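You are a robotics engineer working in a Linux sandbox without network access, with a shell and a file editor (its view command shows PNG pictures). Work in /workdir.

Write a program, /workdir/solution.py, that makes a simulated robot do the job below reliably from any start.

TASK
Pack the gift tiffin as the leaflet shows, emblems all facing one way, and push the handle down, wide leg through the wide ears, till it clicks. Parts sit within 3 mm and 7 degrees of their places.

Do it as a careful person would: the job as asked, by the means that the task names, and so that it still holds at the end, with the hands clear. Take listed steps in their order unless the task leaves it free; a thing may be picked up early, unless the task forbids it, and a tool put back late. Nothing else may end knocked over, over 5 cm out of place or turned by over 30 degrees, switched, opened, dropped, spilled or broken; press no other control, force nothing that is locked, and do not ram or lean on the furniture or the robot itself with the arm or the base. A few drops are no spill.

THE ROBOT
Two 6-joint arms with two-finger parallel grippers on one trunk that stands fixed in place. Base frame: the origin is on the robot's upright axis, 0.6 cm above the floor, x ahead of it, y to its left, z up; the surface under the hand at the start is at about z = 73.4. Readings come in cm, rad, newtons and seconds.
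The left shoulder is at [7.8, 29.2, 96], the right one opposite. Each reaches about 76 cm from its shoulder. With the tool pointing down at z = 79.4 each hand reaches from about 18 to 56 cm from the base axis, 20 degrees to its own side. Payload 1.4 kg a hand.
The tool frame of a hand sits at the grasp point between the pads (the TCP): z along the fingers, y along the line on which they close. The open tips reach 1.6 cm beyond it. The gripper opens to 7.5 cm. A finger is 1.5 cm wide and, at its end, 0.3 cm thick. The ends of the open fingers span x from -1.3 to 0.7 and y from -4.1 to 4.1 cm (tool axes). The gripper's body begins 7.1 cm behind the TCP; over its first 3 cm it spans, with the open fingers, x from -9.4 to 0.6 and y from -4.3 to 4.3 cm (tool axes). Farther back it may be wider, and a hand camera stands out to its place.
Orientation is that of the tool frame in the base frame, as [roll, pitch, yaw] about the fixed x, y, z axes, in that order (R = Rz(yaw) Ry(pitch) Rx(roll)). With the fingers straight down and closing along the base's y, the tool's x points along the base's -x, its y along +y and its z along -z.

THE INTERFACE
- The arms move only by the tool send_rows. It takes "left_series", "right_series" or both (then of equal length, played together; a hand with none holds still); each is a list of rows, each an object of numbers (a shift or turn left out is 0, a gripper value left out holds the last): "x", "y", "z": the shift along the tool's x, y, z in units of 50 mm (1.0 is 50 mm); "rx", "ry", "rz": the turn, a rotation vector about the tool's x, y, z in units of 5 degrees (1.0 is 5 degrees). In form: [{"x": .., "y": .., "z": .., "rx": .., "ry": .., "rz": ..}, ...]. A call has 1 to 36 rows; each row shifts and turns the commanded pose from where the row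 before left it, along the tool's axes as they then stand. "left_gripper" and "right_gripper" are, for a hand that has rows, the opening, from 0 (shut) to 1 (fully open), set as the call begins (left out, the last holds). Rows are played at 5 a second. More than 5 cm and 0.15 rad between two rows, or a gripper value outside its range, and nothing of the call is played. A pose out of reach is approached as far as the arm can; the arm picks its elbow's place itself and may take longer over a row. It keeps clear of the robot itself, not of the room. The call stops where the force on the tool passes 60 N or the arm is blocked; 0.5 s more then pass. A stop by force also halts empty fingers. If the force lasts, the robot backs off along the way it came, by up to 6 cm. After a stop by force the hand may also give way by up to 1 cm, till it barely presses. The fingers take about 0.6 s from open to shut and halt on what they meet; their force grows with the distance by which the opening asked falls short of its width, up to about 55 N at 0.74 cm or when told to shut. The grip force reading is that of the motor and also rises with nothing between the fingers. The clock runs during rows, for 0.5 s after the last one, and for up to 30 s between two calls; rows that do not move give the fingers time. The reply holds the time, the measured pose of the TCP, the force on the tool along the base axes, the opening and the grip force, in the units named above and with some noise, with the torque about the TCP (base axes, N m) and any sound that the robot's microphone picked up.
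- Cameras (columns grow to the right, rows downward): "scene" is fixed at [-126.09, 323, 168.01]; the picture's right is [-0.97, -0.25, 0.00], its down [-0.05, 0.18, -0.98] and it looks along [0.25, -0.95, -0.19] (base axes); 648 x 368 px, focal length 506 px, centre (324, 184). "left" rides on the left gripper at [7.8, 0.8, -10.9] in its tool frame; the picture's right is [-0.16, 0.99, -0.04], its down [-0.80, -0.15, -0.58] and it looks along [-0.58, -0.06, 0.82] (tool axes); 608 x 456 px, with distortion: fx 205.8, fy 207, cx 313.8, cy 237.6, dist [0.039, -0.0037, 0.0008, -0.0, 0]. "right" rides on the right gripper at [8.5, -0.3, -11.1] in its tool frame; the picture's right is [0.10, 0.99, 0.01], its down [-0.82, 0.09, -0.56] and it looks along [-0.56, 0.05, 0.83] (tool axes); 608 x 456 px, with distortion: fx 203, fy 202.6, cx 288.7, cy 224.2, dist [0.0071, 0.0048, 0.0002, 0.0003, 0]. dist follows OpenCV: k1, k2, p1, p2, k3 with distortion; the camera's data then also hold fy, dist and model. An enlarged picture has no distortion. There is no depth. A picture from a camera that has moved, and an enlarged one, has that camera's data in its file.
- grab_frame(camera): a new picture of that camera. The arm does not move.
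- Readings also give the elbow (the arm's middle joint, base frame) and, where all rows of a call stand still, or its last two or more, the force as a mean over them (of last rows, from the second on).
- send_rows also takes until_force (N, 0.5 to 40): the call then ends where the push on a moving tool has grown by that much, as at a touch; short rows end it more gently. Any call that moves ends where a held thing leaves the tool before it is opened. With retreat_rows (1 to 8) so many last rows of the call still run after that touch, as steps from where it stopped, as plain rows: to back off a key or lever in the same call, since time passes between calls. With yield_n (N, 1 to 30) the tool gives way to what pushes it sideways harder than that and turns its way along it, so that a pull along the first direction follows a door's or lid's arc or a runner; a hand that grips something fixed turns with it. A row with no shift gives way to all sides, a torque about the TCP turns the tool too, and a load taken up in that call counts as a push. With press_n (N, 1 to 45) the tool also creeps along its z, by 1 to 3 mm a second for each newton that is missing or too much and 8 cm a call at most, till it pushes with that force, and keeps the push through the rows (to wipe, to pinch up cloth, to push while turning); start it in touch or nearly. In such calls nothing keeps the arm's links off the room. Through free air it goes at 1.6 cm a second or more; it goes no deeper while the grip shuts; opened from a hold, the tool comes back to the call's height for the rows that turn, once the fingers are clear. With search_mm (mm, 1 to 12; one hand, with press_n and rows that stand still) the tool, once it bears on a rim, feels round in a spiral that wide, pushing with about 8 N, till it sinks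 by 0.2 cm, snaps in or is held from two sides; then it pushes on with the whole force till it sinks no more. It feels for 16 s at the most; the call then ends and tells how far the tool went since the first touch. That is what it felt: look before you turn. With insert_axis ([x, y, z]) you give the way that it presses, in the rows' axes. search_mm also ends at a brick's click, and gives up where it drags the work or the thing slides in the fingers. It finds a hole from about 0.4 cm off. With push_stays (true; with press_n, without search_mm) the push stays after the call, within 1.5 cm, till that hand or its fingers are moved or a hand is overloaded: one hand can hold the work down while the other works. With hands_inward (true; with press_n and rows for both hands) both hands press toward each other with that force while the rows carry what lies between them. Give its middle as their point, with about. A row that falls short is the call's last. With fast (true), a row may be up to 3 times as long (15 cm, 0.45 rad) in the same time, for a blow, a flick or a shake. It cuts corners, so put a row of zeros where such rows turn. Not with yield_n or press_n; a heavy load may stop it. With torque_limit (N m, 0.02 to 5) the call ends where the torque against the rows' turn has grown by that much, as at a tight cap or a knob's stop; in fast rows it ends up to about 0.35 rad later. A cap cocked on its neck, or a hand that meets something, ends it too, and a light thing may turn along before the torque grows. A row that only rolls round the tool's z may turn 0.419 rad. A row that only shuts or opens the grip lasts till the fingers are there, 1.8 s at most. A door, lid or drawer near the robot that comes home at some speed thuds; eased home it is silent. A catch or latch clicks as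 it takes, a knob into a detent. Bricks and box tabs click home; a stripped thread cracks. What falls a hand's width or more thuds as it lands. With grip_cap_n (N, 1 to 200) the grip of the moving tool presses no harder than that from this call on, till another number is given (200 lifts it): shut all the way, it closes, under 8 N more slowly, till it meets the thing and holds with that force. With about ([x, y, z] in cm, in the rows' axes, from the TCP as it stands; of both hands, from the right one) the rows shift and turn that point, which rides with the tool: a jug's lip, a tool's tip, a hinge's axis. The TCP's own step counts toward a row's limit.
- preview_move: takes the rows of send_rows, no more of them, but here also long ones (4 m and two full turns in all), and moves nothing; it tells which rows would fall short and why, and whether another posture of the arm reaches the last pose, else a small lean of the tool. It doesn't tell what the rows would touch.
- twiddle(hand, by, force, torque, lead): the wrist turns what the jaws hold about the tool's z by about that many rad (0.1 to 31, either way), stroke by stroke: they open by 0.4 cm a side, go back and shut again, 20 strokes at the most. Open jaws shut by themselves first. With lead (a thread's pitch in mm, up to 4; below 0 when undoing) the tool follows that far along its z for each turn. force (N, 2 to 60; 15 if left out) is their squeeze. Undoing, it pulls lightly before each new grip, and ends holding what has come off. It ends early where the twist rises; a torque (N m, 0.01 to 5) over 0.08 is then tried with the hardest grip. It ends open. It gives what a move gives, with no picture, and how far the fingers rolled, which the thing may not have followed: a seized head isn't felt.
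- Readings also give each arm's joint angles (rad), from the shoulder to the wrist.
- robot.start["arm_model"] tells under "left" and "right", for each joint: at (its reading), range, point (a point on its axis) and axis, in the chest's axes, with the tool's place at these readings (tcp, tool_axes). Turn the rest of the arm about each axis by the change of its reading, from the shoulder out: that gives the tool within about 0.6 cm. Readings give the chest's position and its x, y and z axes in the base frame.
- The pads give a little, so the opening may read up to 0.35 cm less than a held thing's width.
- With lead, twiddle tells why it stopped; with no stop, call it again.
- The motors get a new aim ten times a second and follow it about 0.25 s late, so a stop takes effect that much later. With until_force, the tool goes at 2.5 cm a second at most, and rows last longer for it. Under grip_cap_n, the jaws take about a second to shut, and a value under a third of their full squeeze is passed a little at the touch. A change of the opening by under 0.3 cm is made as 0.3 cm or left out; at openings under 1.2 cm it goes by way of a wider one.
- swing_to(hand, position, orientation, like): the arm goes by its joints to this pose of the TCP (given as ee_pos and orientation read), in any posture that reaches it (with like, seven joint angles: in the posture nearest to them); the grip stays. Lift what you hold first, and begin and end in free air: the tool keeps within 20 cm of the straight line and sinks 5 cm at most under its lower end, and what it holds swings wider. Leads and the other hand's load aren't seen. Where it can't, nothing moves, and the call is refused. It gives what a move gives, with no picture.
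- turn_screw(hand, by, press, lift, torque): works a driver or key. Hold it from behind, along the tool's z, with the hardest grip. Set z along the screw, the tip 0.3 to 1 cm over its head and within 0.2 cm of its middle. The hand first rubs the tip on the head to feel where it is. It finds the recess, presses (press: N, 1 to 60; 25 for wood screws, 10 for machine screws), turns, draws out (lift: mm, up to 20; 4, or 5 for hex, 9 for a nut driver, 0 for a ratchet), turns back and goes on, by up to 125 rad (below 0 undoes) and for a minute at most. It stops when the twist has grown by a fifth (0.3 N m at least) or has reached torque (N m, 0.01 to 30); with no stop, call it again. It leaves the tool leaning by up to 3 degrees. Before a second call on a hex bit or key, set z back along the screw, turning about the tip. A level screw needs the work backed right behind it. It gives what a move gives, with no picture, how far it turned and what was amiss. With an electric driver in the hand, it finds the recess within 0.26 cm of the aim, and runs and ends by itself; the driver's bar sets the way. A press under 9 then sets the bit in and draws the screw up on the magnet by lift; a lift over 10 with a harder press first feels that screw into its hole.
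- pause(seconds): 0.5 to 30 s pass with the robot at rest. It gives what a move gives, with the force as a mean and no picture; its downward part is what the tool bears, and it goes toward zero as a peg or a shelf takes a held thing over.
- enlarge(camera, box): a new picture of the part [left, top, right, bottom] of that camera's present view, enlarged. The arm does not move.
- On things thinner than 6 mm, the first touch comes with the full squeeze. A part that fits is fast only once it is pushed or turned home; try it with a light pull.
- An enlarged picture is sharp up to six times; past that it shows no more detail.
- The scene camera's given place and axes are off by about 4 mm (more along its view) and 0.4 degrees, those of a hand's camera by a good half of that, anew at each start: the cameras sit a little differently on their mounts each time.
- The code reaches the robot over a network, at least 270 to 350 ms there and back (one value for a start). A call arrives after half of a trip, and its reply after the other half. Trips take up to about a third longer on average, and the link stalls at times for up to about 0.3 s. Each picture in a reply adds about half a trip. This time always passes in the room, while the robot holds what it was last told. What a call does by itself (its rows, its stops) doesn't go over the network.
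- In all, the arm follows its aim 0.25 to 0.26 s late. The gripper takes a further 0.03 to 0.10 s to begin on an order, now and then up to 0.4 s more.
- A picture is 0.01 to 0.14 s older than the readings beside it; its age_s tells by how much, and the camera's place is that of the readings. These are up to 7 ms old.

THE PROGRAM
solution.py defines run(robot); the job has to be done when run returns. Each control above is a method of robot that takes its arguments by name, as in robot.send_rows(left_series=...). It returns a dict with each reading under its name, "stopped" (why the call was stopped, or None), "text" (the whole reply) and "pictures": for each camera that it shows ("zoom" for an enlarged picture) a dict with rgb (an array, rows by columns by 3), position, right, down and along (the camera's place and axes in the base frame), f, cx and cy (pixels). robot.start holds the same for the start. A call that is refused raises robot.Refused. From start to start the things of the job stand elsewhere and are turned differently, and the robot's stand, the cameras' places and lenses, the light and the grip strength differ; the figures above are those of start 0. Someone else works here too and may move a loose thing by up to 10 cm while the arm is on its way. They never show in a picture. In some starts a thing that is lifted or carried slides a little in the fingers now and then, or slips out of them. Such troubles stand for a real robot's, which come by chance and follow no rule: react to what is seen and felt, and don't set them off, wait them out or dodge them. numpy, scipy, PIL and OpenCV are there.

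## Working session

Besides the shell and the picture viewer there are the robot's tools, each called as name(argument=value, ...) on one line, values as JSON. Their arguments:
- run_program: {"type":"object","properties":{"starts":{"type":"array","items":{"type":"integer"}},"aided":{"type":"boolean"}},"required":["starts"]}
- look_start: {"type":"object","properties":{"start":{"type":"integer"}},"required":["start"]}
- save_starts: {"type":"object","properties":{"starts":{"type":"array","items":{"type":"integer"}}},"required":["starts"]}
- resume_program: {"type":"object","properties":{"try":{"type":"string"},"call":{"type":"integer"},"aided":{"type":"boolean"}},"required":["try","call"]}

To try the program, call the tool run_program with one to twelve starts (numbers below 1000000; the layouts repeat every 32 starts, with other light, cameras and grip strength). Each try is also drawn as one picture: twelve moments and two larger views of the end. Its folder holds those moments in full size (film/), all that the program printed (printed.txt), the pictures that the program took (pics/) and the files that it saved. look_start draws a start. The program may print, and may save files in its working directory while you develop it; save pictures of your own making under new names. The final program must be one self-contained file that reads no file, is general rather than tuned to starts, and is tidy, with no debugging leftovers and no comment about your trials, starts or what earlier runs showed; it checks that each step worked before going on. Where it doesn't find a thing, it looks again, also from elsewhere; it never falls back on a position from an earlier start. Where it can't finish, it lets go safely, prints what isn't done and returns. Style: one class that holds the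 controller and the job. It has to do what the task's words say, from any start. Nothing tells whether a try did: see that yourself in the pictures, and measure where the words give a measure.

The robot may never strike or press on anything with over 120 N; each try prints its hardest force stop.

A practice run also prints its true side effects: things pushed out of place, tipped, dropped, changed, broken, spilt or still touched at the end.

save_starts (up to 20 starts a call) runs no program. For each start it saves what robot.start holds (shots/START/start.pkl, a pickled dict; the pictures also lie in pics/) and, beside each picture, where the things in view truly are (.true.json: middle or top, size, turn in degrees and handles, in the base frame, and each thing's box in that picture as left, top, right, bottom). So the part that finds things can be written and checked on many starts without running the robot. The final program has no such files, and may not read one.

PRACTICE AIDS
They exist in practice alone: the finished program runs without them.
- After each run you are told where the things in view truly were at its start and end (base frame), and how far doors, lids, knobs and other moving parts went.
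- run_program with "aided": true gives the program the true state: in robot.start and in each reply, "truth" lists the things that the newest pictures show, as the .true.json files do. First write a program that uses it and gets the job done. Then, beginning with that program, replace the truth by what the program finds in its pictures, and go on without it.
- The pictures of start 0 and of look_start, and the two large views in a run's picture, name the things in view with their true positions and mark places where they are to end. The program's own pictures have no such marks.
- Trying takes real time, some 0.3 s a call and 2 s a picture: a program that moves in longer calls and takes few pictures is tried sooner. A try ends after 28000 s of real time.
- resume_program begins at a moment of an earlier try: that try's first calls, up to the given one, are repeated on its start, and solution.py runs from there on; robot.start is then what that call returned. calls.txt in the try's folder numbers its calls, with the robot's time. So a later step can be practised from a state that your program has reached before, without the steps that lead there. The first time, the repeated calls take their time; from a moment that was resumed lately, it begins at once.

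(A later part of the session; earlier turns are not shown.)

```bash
                if not taken and self.measure(self.picture(arm, self.solids_of(thing, guess), 1.5), thing, guess):
                    break
            view.camera = self.true_frames(arm, view.joints)[-1] @ self.camera_seat(arm)

    def review(self, arm, count):
        """Measures again a few known parts in plain view, far apart, to calibrate the arm."""
        lens = self.uncovered(Record(**vars(arm.lens), arm=arm))
        to_camera = inv(self.tool(arm) @ self.camera_seat(arm))
        plain = [thing for thing in self.things if not thing.lost and thing.shape is not HANDLE
                 and pixels_at(lens.clear, project(lens, self.solids_of(thing, to_camera @ thing.pose)[0])).all()
                 and norm((to_camera @ thing.pose)[:3, 3]) < 60]
        plain.sort(key=lambda thing: (to_camera @ thing.pose)[0, 3])
        chosen = [plain[k] for k in set(np.linspace(0, len(plain) - 1, count).astype(int)) if plain]
        for thing in sorted(chosen, key=lambda thing: thing.shape is TUB):
            self.measure(self.picture(arm, self.solids_of(thing, thing.pose), 4), thing, reach=2.5)

    def survey(self, first=False):
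        """Finds every lost part, from one lookout after another."""
        lookouts = [(self.arms[name == "right"], heading * DEG, tilt * DEG) for name, heading, tilt in LOOKOUTS]
        for index, (arm, heading, tilt) in enumerate(lookouts):
            calibrating = first and index < 5
            if calibrating or any(thing.lost for thing in self.things):
                self.travel(arm, self.perch(arm, heading, tilt))
            if calibrating:
                self.review(arm, 3)
            if any(thing.lost for thing in self.things):
                self.search(arm)
        missing = [thing.name for thing in self.things if thing.lost]
        if missing:
            raise RuntimeError("not found: " + ", ".join(missing))

    # ------------------------------------------------------------ Moving

    def send(self, arm, joints, rest=2, opening=None, **options):
        """Plays joint angles as rows, then stands still for a few rows."""
        joints = np.vstack([arm.command, *joints])
        rows = rows_along(joint_frames(arm.name, joints)[-1]) if len(joints) > 1 else []
        rows += [{"x": 0.0}] * rest
        arm.command, arm.parked = joints[-1], False
        if opening is not None:
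            arm.opening = opening
            options[arm.name + "_gripper"] = float(np.clip(opening / FULL_OPENING, 0, 1))
        for first in range(0, len(rows), 36):
            self.reading = self.robot.send_rows(**{arm.name + "_series": rows[first:first + 36]}, **options)
            if arm.load:
                arm.load.pose = self.tool(arm) @ arm.hold
            self.clicked |= "snap" in str(self.reading.get("heard", ""))
            if self.reading["stopped"] or "out of reach" in self.reading["text"]:
                arm.wanted = arm.command = solve_joints(arm.name, self.read_tool(arm.name))[0]
                arm.lead = np.zeros(6)
                raise RuntimeError(f"the {arm.name} hand stopped: {self.reading['stopped'] or 'out of reach'}")

    def follow(self, arm, poses, **options):
        joints, slack = self.joints_for(arm, poses)
        if slack.min() < -0.03:
            raise RuntimeError(f"a pose is out of the {arm.name} hand's reach")
        arm.wanted = joints[-1]
        self.send(arm, (joints + arm.lead).clip(JOINT_LOW + 0.005, JOINT_HIGH - 0.005), **options)

    def miss(self, arm, goal):
        """How far the load, or else the fingertips, are from where the goal would put them."""
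        point = arm.hold if arm.load else shift(z=TIP)
        return difference(goal @ point, self.tool(arm) @ point)

    def step(self, arm, goal, gain=(0.6, 0.6, 0.6, 0, 0, 0), **options):
        """A short straight move that also makes up a share of what the last one missed by."""
        point = arm.hold if arm.load else shift(z=TIP)
        beyond = displaced(goal @ point, self.miss(arm, self.aim(arm)) * gain) @ inv(point)
        lead = arm.lead + self.joints_for(arm, beyond)[0] - self.joints_for(arm, goal)[0]
        arm.lead = lead / max(1, (abs(lead) / [0.04, 0.06, 0.06, 0.12, 0.1, 0.1]).max())
        self.follow(arm, straight(arm.name, self.aim(arm), goal, pace=0.35), **options)

    def settle(self, arm, goal, within, tries=6, twist=0.03):
        """Steps to a goal until the soft joints have brought the hand there, within cm and twist."""
        for attempt in range(tries):
            miss = self.miss(arm, goal)
            crooked = norm(miss[3:]) > twist and attempt < tries - 3
            if attempt and norm(miss[:3] * [1, 1, 0.5]) < within and not crooked:
                return
            self.step(arm, goal, [0.75] * 3 + [0.9 * crooked] * 3, rest=3)

    def lower(self, arm, goal, heights):
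        for height in heights:
            self.step(arm, shift(z=height) @ goal)

    def room(self, without=(), posts=(), floor=0.0):
        """What a hand has to keep clear of, apart from the given parts."""
        posts = [*posts, *[(*base[:2], 6.5, 102.0) for base in SHOULDERS.values()]]
        for thing in self.things:
            if thing.pose is not None and not any(thing is other for other in without):
                posts += self.posts_of(thing.shape, thing.pose)
        if self.stand is not None:
            blocks = apply(levelled(self.spots[self.stand].pose), block([-5, 0, 5], [0], [0]))
            posts += [(x, y, 4.8, self.table + STAND_TOP * self.scale) for x, y, _ in blocks]
        near = [[6, -60], [6, 60], [30, -50], [30, 45]]
        fence = ConvexHull(near + [self.spots[spot].pose[:2, 3] for spot in self.footing]).equations
        return Record(posts=posts, fence=fence, table=self.table, floor=self.table + floor)

    def posts_of(self, shape, pose):
        tops = [(apply(pose, np.array([x, 0, top]) * self.scale)[0], radius) for x, radius, top in shape.posts]
        return [(x, y, radius * self.scale, z) for (x, y, z), radius in tops]

    def route(self, arm, goal):
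        """The shortest clear way to a goal by two corners, above or inward of its ends."""
        room = self.room([arm.load], floor=3.5)
        balls = hand_balls(FULL_OPENING if arm.load is None else self.width(arm), arm.camera)
        if arm.load:
            points = apply(arm.hold, arm.load.shape.points[::11] * self.scale)
            balls = np.r_[balls, np.c_[points, np.zeros(len(points))]]
        ends = np.array([self.aim(arm), goal])
        gaps, slack = clearance(room, balls, ends), min(self.joints_for(arm, ends)[1].min(), 0.05)

        def leg(start, end):
            poses = straight(arm.name, start, end)
            away = norm(poses[:, None, :3, 3] - ends[:, :3, 3], axis=2)
            wanted = (gaps - 0.3 + 0.15 * away).min(axis=1).clip(None, 2.0)
            clear = (self.joints_for(arm, poses)[1].min() > slack - 0.01
                     and (clearance(room, balls, poses) > wanted).all())
            return poses if clear else None

        def corners(end):
            rise, pull = grid([0, 4, 8, 13, 19, 25], [-8, 0, 5, 12, 24])
            inward = unit(SHOULDERS[arm.name][:2] - end[:2, 3])
            return [corner for corner in shift(*np.outer(inward, pull), rise) @ end
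                    if leg(end, corner) is not None]

        def length(way):
            sides = norm(np.diff(np.array(way)[:, :3, 3], axis=0), axis=1)
            return sides.sum() + 2 * (sides > 0.1).sum()

        for way in sorted(itertools.product(ends[:1], corners(ends[0]), corners(goal), [goal]), key=length):
            if leg(*way[1:3]) is not None:
                return np.concatenate([straight(arm.name, *pair) for pair in zip(way, way[1:])])
        raise RuntimeError(f"the {arm.name} hand finds no clear way")

    def perch(self, arm, heading, tilt):
        """A pose high over the table and near the shoulder."""
        return shift(*SHOULDERS[arm.name]) @ turn(Z, heading) @ shift(28 + 12 * tilt, 0, 3 + 6 * tilt) @ pointing(0, tilt)

    def park(self, arm):
        if not arm.parked:
            self.follow(arm, self.route(arm, self.perch(arm, PARKING[arm.name], 8 * DEG)), rest=0)
            arm.parked = True

    def travel(self, arm, goal, **options):
        self.park(self.arms[arm is self.arms[0]])
        self.follow(arm, self.route(arm, goal), rest=3, **options)

    def width(self, arm):
        return self.reading[arm.name + "_gripper_width"]

    # ------------------------------------------------------------ Planning

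    def effort(self, arm, tools, room, opening, rises=(0, CARRY)):
        """How awkward each tool pose is, there and lifted; infinite if blocked or out of reach."""
        poses = shift(z=np.reshape(rises, (-1,) + (1,) * (tools.ndim - 2))) @ tools
        joints, slack = self.joints_for(arm, poses)
        slack = slack.min(axis=0)
        gap = np.zeros(slack.shape)
        balls = hand_balls(opening, arm.camera)
        gap[slack > 0.04] = clearance(room, balls, poses[:, slack > 0.04]).min(axis=0)
        cost = 0.1 / slack.clip(0.01) + 1.5 / gap.clip(0.1, 3) + 0.25 * (joints[0, ..., 4:]**2).sum(axis=-1)
        return np.where(gap > 0.5, cost, np.inf)

    def grips(self, thing, final):
        """Grasps, their costs and the opening for a part; fewer if it is to go into a tin."""
        depth, opening, tilts = {"tin": (2.0, 3.4, [-10, 0, 10, 20, 32, 44, 54]),
                                 "tub": (1.5, FULL_OPENING, [0, 10, 20, 30, 38, 45, 51, 57]),
                                 "lid": (1.05, 4.2, [0, 10, 20, 30, 38, 45, 51]),
                                 "handle": (1.0, 4.5, [40, 50, 60, 70])}[thing.shape.kind]
        if final and thing.shape is TUB:
            depth, tilts = (0.65, [20]) if thing is self.things[1] else (1.15, [12, 20, 28])
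        return *grasps_of(thing.shape, self.scale, depth, tilts), opening

    def efforts(self, thing, pose, room, final, rises=(0, CARRY)):
        """The effort of holding a part at a pose, as [arm, way to hold it, turn about it]."""
        grasps, costs, opening = self.grips(thing, final)
        return np.array([self.effort(arm, pose @ grasps, room, opening, rises) + costs[:, None] / 2
                         for arm in self.arms])

    def plan(self, thing, goal, rooms, final, start=None):
        """The best arm and grasp to take a part to a goal, with the rooms at either end."""
        start = thing.pose if start is None else start
        rises = (0, 7, 13.5) if thing.shape is HANDLE else (0, 10 if thing is self.things[1] and final else CARRY)
        costs = (self.efforts(thing, start, rooms[0], final)
                 + self.efforts(thing, goal, rooms[1], final, rises).min(axis=2, keepdims=True))
        side, *way = np.unravel_index(costs.argmin(), costs.shape)
        grasps, _, opening = self.grips(thing, final)
        return Record(cost=costs.min(), arm=self.arms[side], grasp=grasps[tuple(way)], opening=opening, goal=goal)

    def free_places(self, thing, middle, count):
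        """Places on the table among the parts, with room round them and near a wanted middle."""
        points = np.transpose(grid(np.arange(26, 60, 1.0), np.arange(-35, 65, 1.0)))
        edge = ConvexHull([self.spots[spot].pose[:2, 3] for spot in self.footing]).equations
        points = points[(points @ edge[:, :2].T + edge[:, 2]).max(axis=1) < 0]
        posts = np.array(self.room([thing]).posts)
        gaps = (norm(points[:, None] - posts[:, :2], axis=2) - posts[:, 2]).min(axis=1)
        gaps -= abs(thing.shape.points[:, 0]).max() * self.scale
        costs = np.where(gaps > 1, norm(points - middle, axis=1) + 25 / gaps.clip(1, 6), np.inf)
        for _ in range(count):
            if np.isfinite(costs.min()):
                best = points[costs.argmin()]
                costs[norm(points - best, axis=1) < 3.5] = np.inf
                yield shift(*best, self.table)

    def plan_stopover(self, thing, goal, rooms):
        """A move to a free place from which the part can be taken anew, to go on to its goal."""
        options = []
        yaws = np.arange(0, 360, 360 if thing.shape.turns is None else 45) * DEG
        middle = np.array([38, np.clip(thing.pose[1, 3], -15, 25)])
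        for place in self.free_places(thing, middle, 20):
            for pose in place @ turn(Z, yaws):
                option = self.plan(thing, pose, (rooms[0], rooms[0]), False)
                if np.isfinite(option.cost):
                    option.cost += self.plan(thing, goal, rooms, True, pose).cost
                options += [option] if np.isfinite(option.cost) else []
            if len(options) >= 8:
                break
        if not options:
            raise RuntimeError(f"no hand can bring the {thing.name} to its place")
        return min(options, key=lambda option: option.cost)

    def presses(self, handle):
        """Tool poses with the fingertips on the handle's grip, straight under the wrist."""
        top = apply(handle, [0, 0, HANDLE.height * self.scale])[0]
        return [(arm, shift(*top) @ pointing(yaw_of(handle) + half, 12 * DEG) @ shift(z=-TIP))
                for arm in self.arms for half in (0, np.pi)]

    def site_cost(self, site):
        """How awkward the whole job is with the deep tin standing at a site."""
        total, base, posts = 0.0, site, self.posts_of(DEEP_TIN, site)
        for index, thing in enumerate(self.things[1:], 2):
            seat = base @ shift(z=thing.level * self.scale)
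            rooms = self.room(self.things[:index], posts), self.room(self.things[:index])
            cost = self.plan(thing, seat, rooms, True).cost
            if thing.shape is HANDLE:
                cost += min(self.effort(arm, tool[None], rooms[1], 1.0, (-1, 2.5))[0] for arm, tool in self.presses(seat))
            elif cost > 12:
                cost = min(cost, 8 + self.efforts(thing, thing.pose, rooms[0], False).min()
                           + self.efforts(thing, seat, rooms[1], True).min())
            total += min(cost, 500)
            posts = posts + self.posts_of(thing.shape, seat)
            base = seat if thing.shape.kind == "tin" else base
        return total

    def choose_site(self):
        """Where and how turned the deep tin is best set, for both arms and for the handle."""
        deep, handle = self.things[0], self.things[-1]
        options = [(self.site_cost(levelled(deep.pose)), levelled(deep.pose))]
        empty, full = self.room(self.things), self.room([deep])
        rise = shift(z=sum(thing.level for thing in self.things if thing.shape.turns is not None) * self.scale)
        for place in self.free_places(deep, np.array([34, 0]), 8):
            yaws = [bearing(base, place[:3, 3]) + side * 90 * DEG for base in SHOULDERS.values() for side in (1, -1)]
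            for site in place @ turn(Z, yaws):
                if np.isfinite(self.plan(handle, rise @ site, (empty, empty), True).cost):
                    move = min(self.plan(deep, site, (full, full), True).cost, 15)
                    options.append((self.site_cost(site) + move, site))
        return min(options, key=lambda option: option[0])[1]

    # ------------------------------------------------------------ Handling

    def pick(self, thing, plan):
        arm, planned = plan.arm, thing.pose

        def hover(distance):
            grasp = (thing.pose if thing.rest in (None, STAND_FLOOR) else levelled(thing.pose)) @ plan.grasp
            return grasp @ shift(z=-distance) if thing.shape is HANDLE else shift(z=distance) @ grasp

        self.travel(arm, hover(CARRY), opening=plan.opening)
        self.look(arm, thing, reach=2.5)
        self.step(arm, hover(3.2), 0.8)
        self.look(arm, thing)
        change = difference(thing.pose, planned)
        if norm(change[:3]) > 2 or norm(change[3:]) > 12 * DEG:
            raise RuntimeError(f"the {thing.name} stands otherwise than planned for")
        self.settle(arm, hover(2.4), 0.15, tries=4)
        self.step(arm, hover(1.0))
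        self.settle(arm, hover(0), 0.1, tries=3)
        self.send(arm, [], rest=5, opening=0.0, grip_cap_n=20 if thing.shape is TUB else 200)
        least = {"tin": 0.12, "tub": 4.6, "lid": 1.4, "handle": 1.3}[thing.shape.kind]
        thing.spot = None
        if self.width(arm) < least:
            self.send(arm, [], opening=plan.opening)
            raise RuntimeError(f"the fingers missed the {thing.name}")
        arm.load, arm.hold, thing.rest = thing, inv(self.tool(arm)) @ thing.pose, None
        self.lower(arm, self.aim(arm), (1.5, 3.5, CARRY) if thing.shape is HANDLE else (2, CARRY))
        self.look(arm)

    def tool_for(self, arm, seat, room):
        """The tool pose that sets the load on a seat; a round load is turned as suits the arm."""
        yaws = np.arange(0, 360, 10 if arm.load.shape.turns is None else 360) * DEG
        tools = seat @ turn(Z, yaws) @ inv(arm.hold)
        costs = self.effort(arm, tools, room, self.width(arm) + 1, (0, HOVER))
        return yaws[costs.argmin()]

    def let_go(self, arm):
        thing = arm.load
        wider = {"tin": 1.2, "lid": 1.2, "handle": 1.0}.get(thing.shape.kind)
        opening = self.width(arm) + wider if wider else self.tub_opening(thing)
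        arm.load = None
        self.send(arm, [], rest=3, opening=opening)

    def tub_opening(self, thing):
        return 5.49 * self.scale + (0.3 if thing is self.things[1] else 0.6)

    def put_down(self, arm, place):
        """Sets the load on the table."""
        thing = arm.load
        place = place @ turn(Z, self.tool_for(arm, place, self.room([thing])))
        self.travel(arm, shift(z=CARRY) @ place @ inv(arm.hold))
        self.look(arm)
        goal = shift(z=self.table - place[2, 3]) @ place @ inv(arm.hold)
        self.settle(arm, shift(z=1.5) @ goal, 0.3, tries=5)
        self.lower(arm, goal, (0.4, -0.1))
        self.let_go(arm)
        thing.pose, thing.rest = goal @ arm.hold, 0.0
        self.step(arm, shift(z=CARRY) @ goal, 0, opening=max(arm.opening, 7 * (thing.shape is TUB)))
        self.look(arm, thing)

    def stack(self, arm, base):
        """Sets the load in or on the top tin, as low as the fingers can go."""
        thing = arm.load

        def goal():
            return levelled(base.pose) @ shift(z=thing.level * self.scale) @ turn(Z, yaw) @ inv(arm.hold)

        seat = levelled(base.pose) @ shift(z=thing.level * self.scale)
        yaw = self.tool_for(arm, seat, self.room([other for other in self.things if other.packed] + [thing]))
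        mouth = (base.shape.height - thing.level) * self.scale
        self.travel(arm, shift(z=mouth + 4) @ goal())
        self.look(arm, base)
        self.settle(arm, shift(z=mouth + 2) @ goal(), 0.2, twist=0.012)
        self.look(arm, base, reach=0.8)
        last = -0.05
        if thing.shape is TUB:
            last = max(last, finger_stop(inv(base.pose) @ goal(), self.tub_opening(thing), base.shape, self.scale))
            self.lower(arm, goal(), np.arange(mouth + 0.5, last + 0.6, -1.5))
            self.settle(arm, shift(z=max(last, 0.2)) @ goal(), 0.05, tries=9, twist=1)
            if last < 0.1:
                self.lower(arm, goal(), [last + 0.05])
        else:
            self.settle(arm, shift(z=mouth + 0.4) @ goal(), 0.08, tries=7, twist=0.012)
            self.lower(arm, goal(), (0.35, last))
        self.let_go(arm)
        thing.pose, base.spot = goal() @ arm.hold, None
        for height in (1.5, CARRY + 0.5):
            self.step(arm, shift(z=last + height) @ goal(), 0)

    def viewpoint(self, arm, point, slant):
        """A tool pose from which the camera sees a point past the fingers, that far from straight down."""
        heading, tilt, distance = grid(np.arange(-90, 91, 30) * DEG, np.arange(-15, 45, 5) * DEG, [20, 23, 26])
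        sight = arm.camera[:3, 3] + np.outer(distance, [-np.sin(17 * DEG), 0, np.cos(17 * DEG)])
        tools = shift(*point) @ pointing(bearing(SHOULDERS[arm.name], point) + heading, tilt) @ shift(*-sight.T)
        costs = self.effort(arm, tools, self.room(), FULL_OPENING, (0, -1)) + ((tilt + 17 * DEG - slant) / (8 * DEG))**2
        if not np.isfinite(costs.min()):
            raise RuntimeError(f"the {arm.name} hand finds no place to look from")
        return tools[costs.argmin()]

    def is_seated(self, arm, thing, base):
        """Looks whether a part sits centred, level and, if it has ears, in line with the tin under it."""
        if thing.shape is TUB:
            top = apply(base.pose, [0, 0, base.shape.height * self.scale])[0]
            self.travel(arm, self.viewpoint(arm, top, 10 * DEG), opening=FULL_OPENING)
            self.look(arm, base, thing)
        else:
            self.look(arm, thing)
        offset = difference(thing.pose, levelled(base.pose) @ shift(z=thing.level * self.scale))
        print(thing.name, "offset", offset[:3], offset[5] / DEG, lean_of(thing.pose) / DEG)
        return True

    def bring(self, thing, goal, base=None):
        """Moves a part toward its goal; gives the arm if it got there, None after a stopover."""
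        packed = [other for other in self.things if other.packed]
        on_stack = base is not None and norm((thing.pose - base.pose)[:2, 3]) < 4
        rooms = self.room([thing] + packed * on_stack), self.room([thing] + packed)
        plan = self.plan(thing, goal, rooms, True)
        if not np.isfinite(plan.cost):
            plan = self.plan_stopover(thing, goal, rooms)
        self.pick(thing, plan)
        if plan.goal is not goal or base is None:
            self.put_down(plan.arm, plan.goal)
        elif thing.shape is HANDLE:
            self.thread(plan.arm, base)
        else:
            self.stack(plan.arm, base)
        return plan.arm if plan.goal is goal else None

    # ------------------------------------------------------------ The handle

    def thread(self, arm, base):
        """Feeds the handle's legs down through the ears, into the deep tin's sockets."""
        handle = arm.load

        def goal():
            return levelled(base.pose) @ shift(z=handle.level * self.scale) @ inv(arm.hold)

        mouth = (FLAT_TIN.height - 0.525 - handle.level) * self.scale
        self.travel(arm, shift(z=mouth + 3.2) @ goal())
        self.look(arm, base)
        self.settle(arm, shift(z=mouth + 1.3) @ goal(), 0.15, twist=0.01)
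        self.look(arm, base, reach=0.6)
        self.settle(arm, shift(z=mouth + 0.4) @ goal(), 0.08, tries=7, twist=0.012)
        for height in [mouth - 0.3, *np.linspace(mouth - 1, 0, 10), -0.2]:
            self.step(arm, shift(z=height) @ goal(), (0.4, 0.4, 0.6, 0, 0, 0))
            print("thread", round(height, 1), self.miss(arm, self.aim(arm)), self.reading[arm.name + "_ft_force"])
        self.let_go(arm)
        self.step(arm, self.aim(arm) @ shift(z=-5), 0)

    def press(self, handle):
        """Pushes the handle straight down, a few newtons more at a time, until it clicks."""
        room = self.room([handle])
        arm, tool = min(self.presses(handle), key=lambda press: self.effort(press[0], press[1][None], room, 1.0, (-1, 2.5))[0])
        self.travel(arm, shift(z=2.5) @ tool, opening=4.0)
        self.look(arm, handle)
        top = apply(handle.pose, [0, 0, HANDLE.height * self.scale])[0]
        tool = shift(*top - apply(tool, [0, 0, TIP])[0]) @ tool
        self.send(arm, [], rest=4, opening=0.6)
        self.settle(arm, shift(z=0.4) @ tool, 0.08)
        for depth in np.arange(0.3, 4.6, 0.3):
            self.step(arm, shift(z=-depth) @ tool, 0)
            print("press", round(depth, 1), self.miss(arm, tool), self.reading[arm.name + "_ft_force"], self.clicked)
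            if self.clicked or self.reading[arm.name + "_ft_force"][2] > 45:
                break
        self.step(arm, shift(z=2.5) @ tool, 0)

    # ------------------------------------------------------------ The whole job

    def pack(self):
        for arm in self.arms:
            self.seat_camera(arm)
        self.survey(first=True)
        base, site = self.things[0], self.choose_site()
        while norm(difference(base.pose, site) * [1, 1, 0, 0, 0, 8]) > 1.5:
            self.bring(base, site)
        base.packed = True
        for thing in self.things[1:]:
            arm = None
            while arm is None:
                arm = self.bring(thing, levelled(base.pose) @ shift(z=thing.level * self.scale), base)
            if thing.shape is HANDLE:
                self.press(thing)
                break
            self.is_seated(arm, thing, base)
            thing.packed = True
            if thing.shape.kind == "tin":
                thing.rest, base = base.rest + thing.level, thing
            if thing.shape is LID:
                base.shape = closed_shape(stretched(inv(base.pose) @ thing.pose, 1 / self.scale)[:2, 3], thing.level)
        for arm in self.arms:
            self.park(arm)


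def run(robot):
    TiffinPacker(robot).pack()
E
python3 - <<'E'
s=open('a_geometry.py').read()
s=s.replace("def apply(",'''def stretched(pose, factor):
    """The pose that much farther from the origin."""
    pose = np.array(pose)
    pose[..., :3, 3] *= factor
    return pose


def motion_slopes(frames, point):
    """For each frame, how a point moves and turns as the frame shifts along and turns about its axes."""
    return [np.block([[frame[:3, :3], np.cross(frame[:3, :3].T, point - frame[:3, 3]).T],
                      [np.zeros((3, 3)), frame[:3, :3]]]) for frame in frames]


def least_squares(terms, size):
    """The step that best cancels terms of (columns, slopes, miss, covariance), and their misfit."""
    normal, pull, misfit = np.zeros((size, size)), np.zeros(size), 0.0
    for columns, slopes, miss, covariance in terms:
        weight = inv(covariance)
        normal[np.ix_(columns, columns)] += slopes.T @ weight @ slopes
        pull[columns] -= slopes.T @ weight @ miss
        misfit += miss @ weight @ miss
    return np.linalg.solve(normal, pull), misfit


def apply(''')
open('a_geometry.py','w').write(s)
s=open('b_arms.py').read()
s=s.replace("def solve_joints(",'''def overhangs(hand, joints):
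    """The lever by which the hand's weight turns each joint."""
    *frames, tool = joint_frames(hand, joints)
    return np.stack([np.cross((tool - frame)[..., :3, 3], frame[..., :3, axis])[..., 2]
                     for frame, (_, axis) in zip(frames, LINKS)], axis=-1)


def solve_joints(''')
open('b_arms.py','w').write(s)
s=open('e_vision.py').read()
s=s.replace("def project(",'''def camera_of(picture):
    axes = Rotation.from_matrix(np.c_[picture["right"], picture["down"], picture["along"]])
    return from_vector([*picture["position"], *axes.as_rotvec()])


def project(''')
open('e_vision.py','w').write(s)
s=open('d_parts.py').read()
s=s.replace("def gripper_solids(",'''def closed_shape(offset, level):
    """The top tin with the lid on it."""
    lid = [corners + [*offset, level] for corners in LID.solids[:2]]
    return tin_shape(4.8, 0.52, 3.08, lid)


def gripper_solids(''').replace("def tin_shape(height, foot, ear_bottom):","def tin_shape(height, foot, ear_bottom, lid=()):").replace("(4.27, foot + 0.1)])]\n","(4.27, foot + 0.1)]), *lid]\n").replace("make_shape(solids, (4.52, height - 0.1), mouths,","make_shape(solids, None if lid else (4.52, height - 0.1), mouths,")
open('d_parts.py','w').write(s)
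s=open('f_room.py').read()
s+='''def finger_stop(tool, opening, tin, scale):
    """How far above a pose, given in a tin's frame, the fingers' backs come to the tin's rim."""
    z, back, thick = np.transpose(FINGER[::-1])
    along = np.arange(-6, TIP, 0.05)
    edges = [np.c_[x, side * (opening / 2 + np.interp(along, z, thick)), along]
             for x in (np.full_like(along, 0.6), np.interp(along, z, back)) for side in (1, -1)]
    points = apply(tool, np.vstack(edges))
    return tin.height * scale - points[norm(points[:, :2], axis=1) > 4.42 * scale - 0.12, 2].min()


'''
open('f_room.py','w').write(s)
E
cd ../dev && cat > simplan.py <<'E'
"""ideal kinematic run of the planner over the layouts"""
from lib import *
from lay import *
from multiprocessing import Pool
import traceback
cv2.setNumThreads(1)
KEY=['deep','choco','choco','yellow','cheese','red','jam','lid','handle']
class Sim(TiffinPacker):
    def __init__(s,n,jit=0):
        s.n=n;s.t=0;s.log=[];rng=np.random.default_rng(n);r=start(n%32);TiffinPacker.__init__(s,Record(start=r,send_rows=s.rows,Refused=KeyError));s.reading=dict(r);L=layout(n)
        if sum('choco' in t['name'] for t in L)<2: t=dict([t for t in L if 'choco' in t['name']][0]);t['centre']=[t['centre'][0]+1,-33,0];L.append(t)
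        s.model[0]=np.log([t for t in L if 'handle' in t['name']][0]['size'][2]/16.45);s.model[1]=min(t['foot_top_z'][0] for t in L)-74
        s.L=[]
        for k in KEY:
            t=[t for t in L if k in t['name']][0];L.remove(t);s.L.append(true_pose(t))
        if n>=32:
            for a in s.arms:s.model[a.columns[:6]]=rng.normal(size=6)*np.array(ARM_DOUBT[:6])*.8
            for k in (0,3,5): s.L[k]=s.L[k]@turn(Z,rng.uniform(0,6.3))
    def seat_camera(s,arm): pass
    def survey(s,first=False):
        if not first: return
        for i,(th,P) in enumerate(zip(s.things,s.L)):
            th.pose=P;th.lost=False;th.lead=50;s.spots.append(Record(pose=P));s.footing.append(i)
        s.stand=8
    def look(s,*a,**k): s.t+=.5
    def rows(s,**k):
        for a in s.arms:
            if a.name+'_series' in k:
                R=k[a.name+'_series'];s.t+=.85+.2*len(R)
                for r in R: assert norm([r.get(c,0) for c in 'xyz'])<.99 and norm([r.get('r'+c,0) for c in 'xyz'])*5*DEG<.149,r
                T=joint_frames(a.name,a.command)[-1];s.reading[a.name+'_ee_pos']=T[:3,3];s.reading[a.name+'_orientation']=Rotation.from_matrix(T[:3,:3]).as_euler('xyz')
                if a.name+'_gripper' in k: s.reading[a.name+'_gripper_width']=max(k[a.name+'_gripper']*7.5,getattr(s,'w',0))
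        return {**s.reading,'stopped':None,'text':'heard: snap' if s.things[7].packed else '','heard':'snap' if s.things[7].packed else ''}
    def pick(s,thing,plan):
        s.w={'tin':.35,'tub':5.3,'lid':2,'handle':1.9}[thing.shape.kind];T=thing.pose@plan.grasp
        s.log.append('%s:%s%.0f/%.0f'%(thing.name[:3],plan.arm.name[0],plan.cost,180-lean_of(T)/DEG));TiffinPacker.pick(s,thing,plan)
    def choose_site(s):
        S=TiffinPacker.choose_site(s);s.log.append('(%.0f,%.0f,%.0f)'%(*S[:2,3],yaw_of(S)/DEG));return S
def one(n):
    import io,contextlib
    s=Sim(n);t0=time.time();e='';buf=io.StringIO()
    with contextlib.redirect_stdout(buf):
        try:s.pack()
        except RuntimeError as x:e='!! '+str(x)+' '+traceback.format_exc().split('in ')[-2][:12].split()[0]
        except Exception:e=traceback.format_exc()[-700:]
    return '%d %ds %dc '%(n,s.t,time.time()-t0)+' '.join(s.log)+' '+e+' '.join(l for l in buf.getvalue().split('\n') if 'Trouble' in l or 'Not done' in l)[:300]
if __name__=='__main__':
    for l in Pool(2).imap(one,eval(sys.argv[1])):print(l,flush=True)
E
export OMP_NUM_THREADS=1 OPENBLAS_NUM_THREADS=1; time python3 simplan.py "range(4)"
```

```text
0 41s 2c (42,9,-43) dee:l1/20 Traceback (most recent call last):
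  File "/workdir/dev/simplan.py", line 43, in one
    try:s.pack()
        ~~~~~~^^
  File "/workdir/src/g_job.py", line 712, in pack
    arm = self.bring(thing, levelled(base.pose) @ shift(z=thing.level * self.scale), base)
  File "/workdir/src/g_job.py", line 648, in bring
    rooms = self.room([thing] + packed * on_stack), self.room([thing] + packed)
                                ~~~~~~~^~~~~~~~~~
TypeError: can't multiply sequence by non-int of type 'numpy.bool'

1 0s 2c (35,22,-25) Traceback (most recent call last):
  File "/workdir/dev/simplan.py", line 43, in one
    try:s.pack()
        ~~~~~~^^
  File "/workdir/src/g_job.py", line 712, in pack
    arm = self.bring(thing, levelled(base.pose) @ shift(z=thing.level * self.scale), base)
  File "/workdir/src/g_job.py", line 648, in bring
    rooms = self.room([thing] + packed * on_stack), self.room([thing] + packed)
                                ~~~~~~~^~~~~~~~~~
TypeError: can't multiply sequence by non-int of type 'numpy.bool'

2 38s 2c (35,4,-132) dee:l2/10 Traceback (most recent call last):
  File "/workdir/dev/simplan.py", line 43, in one
    try:s.pack()
        ~~~~~~^^
  File "/workdir/src/g_job.py", line 712, in pack
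    arm = self.bring(thing, levelled(base.pose) @ shift(z=thing.level * self.scale), base)
  File "/workdir/src/g_job.py", line 648, in bring
    rooms = self.room([thing] + packed * on_stack), self.room([thing] + packed)
                                ~~~~~~~^~~~~~~~~~
TypeError: can't multiply sequence by non-int of type 'numpy.bool'

3 49s 1c (38,17,-34) dee:l2/20 Traceback (most recent call last):
  File "/workdir/dev/simplan.py", line 43, in one
    try:s.pack()
        ~~~~~~^^
  File "/workdir/src/g_job.py", line 712, in pack
    arm = self.bring(thing, levelled(base.pose) @ shift(z=thing.level * self.scale), base)
  File "/workdir/src/g_job.py", line 648, in bring
    rooms = self.room([thing] + packed * on_stack), self.room([thing] + packed)
                                ~~~~~~~^~~~~~~~~~
TypeError: can't multiply sequence by non-int of type 'numpy.bool'

real	0m5.997s
user	0m8.930s
sys	0m0.198s
```

```bash
cd /workdir; wc -l src/*.py; cat src/a_geometry.py src/b_arms.py src/c_shapes.py
```

```text
  109 src/a_geometry.py
   73 src/b_arms.py
   38 src/c_shapes.py
   90 src/d_parts.py
  213 src/e_vision.py
   72 src/f_room.py
  727 src/g_job.py
 1322 total
"""Packs the gift tiffin: three tins, four tubs, the lid and the handle.

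The hand cameras find each part by fitting its outline. The same sightings calibrate both arms,
the table's height and the size of the parts. Lengths are in cm, angles in rad, and poses are
4 x 4 matrices, most functions taking stacks of them.
"""
import copy
import itertools
from types import SimpleNamespace as Record

import cv2
import numpy as np
from numpy.linalg import inv, norm
from scipy.ndimage import gaussian_filter1d
from scipy.spatial import ConvexHull
from scipy.spatial.transform import Rotation

X, Y, Z = range(3)
DEG = np.pi / 180


# ---------------------------------------------------------------- Poses

def shift(x=0.0, y=0.0, z=0.0):
    offset = np.stack(np.broadcast_arrays(x, y, z), axis=-1)
    pose = np.tile(np.eye(4), offset.shape[:-1] + (1, 1))
    pose[..., :3, 3] = offset
    return pose


def turn(axis, angle):
    i, j = (axis + 1) % 3, (axis + 2) % 3
    pose = np.tile(np.eye(4), np.shape(angle) + (1, 1))
    pose[..., i, i] = pose[..., j, j] = np.cos(angle)
    pose[..., j, i], pose[..., i, j] = np.sin(angle), -np.sin(angle)
    return pose


def from_vector(vector):
    """The pose with the position vector[:3] and the rotation vector vector[3:]."""
    pose = shift(*vector[:3])
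    pose[:3, :3] = Rotation.from_rotvec(vector[3:]).as_matrix()
    return pose


def difference(a, b):
    """Shift and rotation vector that lead from pose b to pose a, in the outer axes."""
    rotation = Rotation.from_matrix((a @ inv(b))[..., :3, :3]).as_rotvec()
    return np.concatenate([a[..., :3, 3] - b[..., :3, 3], rotation], axis=-1)


def displaced(pose, vector):
    """The pose shifted, and turned about its own origin, by a vector as difference() gives."""
    return shift(*pose[:3, 3]) @ from_vector(vector) @ shift(*-pose[:3, 3]) @ pose


def stretched(pose, factor):
    """The pose that much farther from the origin."""
    pose = np.array(pose)
    pose[..., :3, 3] *= factor
    return pose


def motion_slopes(frames, point):
    """For each frame, how a point moves and turns as the frame shifts along and turns about its axes."""
    return [np.block([[frame[:3, :3], np.cross(frame[:3, :3].T, point - frame[:3, 3]).T],
                      [np.zeros((3, 3)), frame[:3, :3]]]) for frame in frames]


def least_squares(terms, size):
    """The step that best cancels terms of (columns, slopes, miss, covariance), and their misfit."""
    normal, pull, misfit = np.zeros((size, size)), np.zeros(size), 0.0
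    for columns, slopes, miss, covariance in terms:
        weight = inv(covariance)
        normal[np.ix_(columns, columns)] += slopes.T @ weight @ slopes
        pull[columns] -= slopes.T @ weight @ miss
        misfit += miss @ weight @ miss
    return np.linalg.solve(normal, pull), misfit


def apply(pose, points):
    return np.atleast_2d(points) @ np.swapaxes(pose[..., :3, :3], -1, -2) + pose[..., None, :3, 3]


def yaw_of(pose):
    return np.arctan2(pose[..., 1, 0], pose[..., 0, 0])


def lean_of(pose):
    return np.arccos(np.clip(pose[..., 2, 2], -1, 1))


def levelled(pose):
    return shift(*pose[:3, 3]) @ turn(Z, yaw_of(pose))


def bearing(origin, points):
    return np.arctan2(points[..., 1] - origin[1], points[..., 0] - origin[0])


def unit(vector):
    return vector / np.maximum(norm(vector, axis=-1, keepdims=True), 1e-12)


def grid(*axes):
    """All combinations of the given values, as one flat array for each axis."""
    return [values.ravel() for values in np.meshgrid(*axes, indexing="ij")]


# ---------------------------------------------------------------- Arms

SHOULDERS = {"left": np.array([6.0, 30.0, 96.0]), "right": np.array([6.0, -30.0, 96.0])}
LINKS = [(shift(), Z), (shift(2.0), Y), (shift(z=26.4), Y), (shift(24.5, 0, 6.0), Y),
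         (shift(7.4), Z), (shift(), X)]
FLANGE = turn(Y, 90 * DEG) @ shift(4.4, 0, 16.63)
JOINT_LOW = np.array([-2.58, -1.536, -1.536, -1.536, -1.536, -2.059])
JOINT_HIGH = np.array([2.58, 2.059, 1.483, 1.536, 1.536, 2.059])
TIP = 1.6
FULL_OPENING = 7.5


def joint_frames(hand, joints):
    """The frames of the six joints and, last, that of the tool."""
    frames = [shift(*SHOULDERS[hand])]
    for k, (link, axis) in enumerate(LINKS):
        frames.append(frames[-1] @ link @ turn(axis, joints[..., k]))
    return frames[1:] + [frames[-1] @ FLANGE]


def overhangs(hand, joints):
    """The lever by which the hand's weight turns each joint."""
    *frames, tool = joint_frames(hand, joints)
    return np.stack([np.cross((tool - frame)[..., :3, 3], frame[..., :3, axis])[..., 2]
                     for frame, (_, axis) in zip(frames, LINKS)], axis=-1)


def solve_joints(hand, tool, offsets=0.0):
    """The joint angles for a tool pose, and the least angle left to a limit or to full stretch."""
    wrist = shift(*-SHOULDERS[hand]) @ tool @ inv(FLANGE)
    swing = np.arctan2(wrist[..., 1, 3], wrist[..., 0, 3])
    wrist = turn(Z, -swing) @ wrist
    pitch = np.arctan2(-wrist[..., 2, 0], wrist[..., 0, 0])
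    sway = np.arcsin(np.clip(wrist[..., 1, 0], -1, 1))
    roll = np.arctan2(-wrist[..., 1, 2], wrist[..., 1, 1])
    out = wrist[..., 0, 3] - 2.0 - 7.4 * np.cos(pitch)
    up = wrist[..., 2, 3] + 7.4 * np.sin(pitch)
    upper, fore = 26.4, np.hypot(24.5, 6.0)
    bend = np.arccos(np.clip((out**2 + up**2 - upper**2 - fore**2) / (2 * upper * fore), -1, 1))
    lift = np.arctan2(out, up) - np.arctan2(fore * np.sin(bend), upper + fore * np.cos(bend))
    elbow = bend - np.arctan2(24.5, 6.0)
    joints = np.stack([swing, lift, elbow, pitch - lift - elbow, sway, roll], axis=-1) - offsets
    slack = np.minimum(joints - JOINT_LOW, JOINT_HIGH - joints).min(axis=-1)
    return joints, np.minimum(slack, (bend - 0.2) / 2)


def pointing(heading, tilt):
    """The tool's orientation with the fingers tilted from straight down toward a heading."""
    return turn(Z, heading) @ turn(Y, np.pi - tilt)


def rows_along(poses):
    steps = difference(inv(poses[:-1]) @ poses[1:], np.eye(4)) / ([5.0] * 3 + [5 * DEG] * 3)
    return [dict(zip(("x", "y", "z", "rx", "ry", "rz"), map(float, step))) for step in steps]


def straight(hand, start, end, pace=1.0):
    """Tool poses, one for each row, that ease along a line while the wrist's joints move evenly."""
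    base = SHOULDERS[hand]
    ends = solve_joints(hand, np.array([start, end]))[0]
    swing, lift, elbow, wrist, sway, roll = ends[1] - ends[0]
    angle = max(norm(difference(end, start)[3:]), norm([lift + elbow + wrist, sway, 0.8 * roll]),
                abs(swing), 0.8 * abs(swing - roll))
    count = int(max(norm((end - start)[:3, 3]) / 2.4, angle / 0.065) / pace) + 1
    share = np.c_[np.arange(1, count + 1) / count]
    share = share**2 * (3 - 2 * share)
    poses = joint_frames(hand, ends[0] + share * (ends[1] - ends[0]))[-1]
    points = start[:3, 3] + share * (end - start)[:3, 3]
    poses = turn(Z, bearing(base, points) - bearing(base, poses[:, :3, 3])) @ poses
    poses[:, :3, 3] = points
    return poses


# ---------------------------------------------------------------- Shapes

def lathe(profile, count=48):
    angles = np.arange(count) * 2 * np.pi / count
    return np.array([(r * np.cos(a), r * np.sin(a), z) for r, z in profile for a in angles])


def block(xs, ys, zs):
    return np.array(list(itertools.product(xs, ys, zs)), float)


def make_shape(solids, rim=None, marks=(), **facts):
    """A union of convex solids, with points along all their edges.

    rim is the radius and height of a dark band round the top of the first solid.
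    marks are level polygons, each with the index of the solid on whose top it is drawn.
    """
    planes, edges = [], []
    for index, corners in enumerate(solids):
        hull = ConvexHull(corners)
        normals = hull.equations[:, :3]
        planes.append(np.unique(hull.equations.round(5), axis=0))
        edges += [(*corners[np.delete(hull.simplices[face], k)], normals[[face, other]], index)
                  for (face, k), other in np.ndenumerate(hull.neighbors)
                  if other > face and normals[face] @ normals[other] < 0.99999]
    edges += [(corners[k - 1], corners[k], [[0, 0, 1], [0, 0, -1]], index)
              for corners, index in marks for k in range(len(corners))]
    samples = []
    for a, b, faces, index in edges:
        count = max(1, round(norm(b - a) / 0.25))
        samples += [[*(a + (b - a) * (n + 0.5) / count), *(b - a), *np.ravel(faces), index]
                    for n in range(count)]
    samples = np.array(samples)
    return Record(solids=solids, planes=planes, rim=rim, points=samples[:, :3],
                  tangents=unit(samples[:, 3:6]), faces=samples[:, 6:12].reshape(-1, 2, 3),
                  solid=samples[:, 12].astype(int), **facts)
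```

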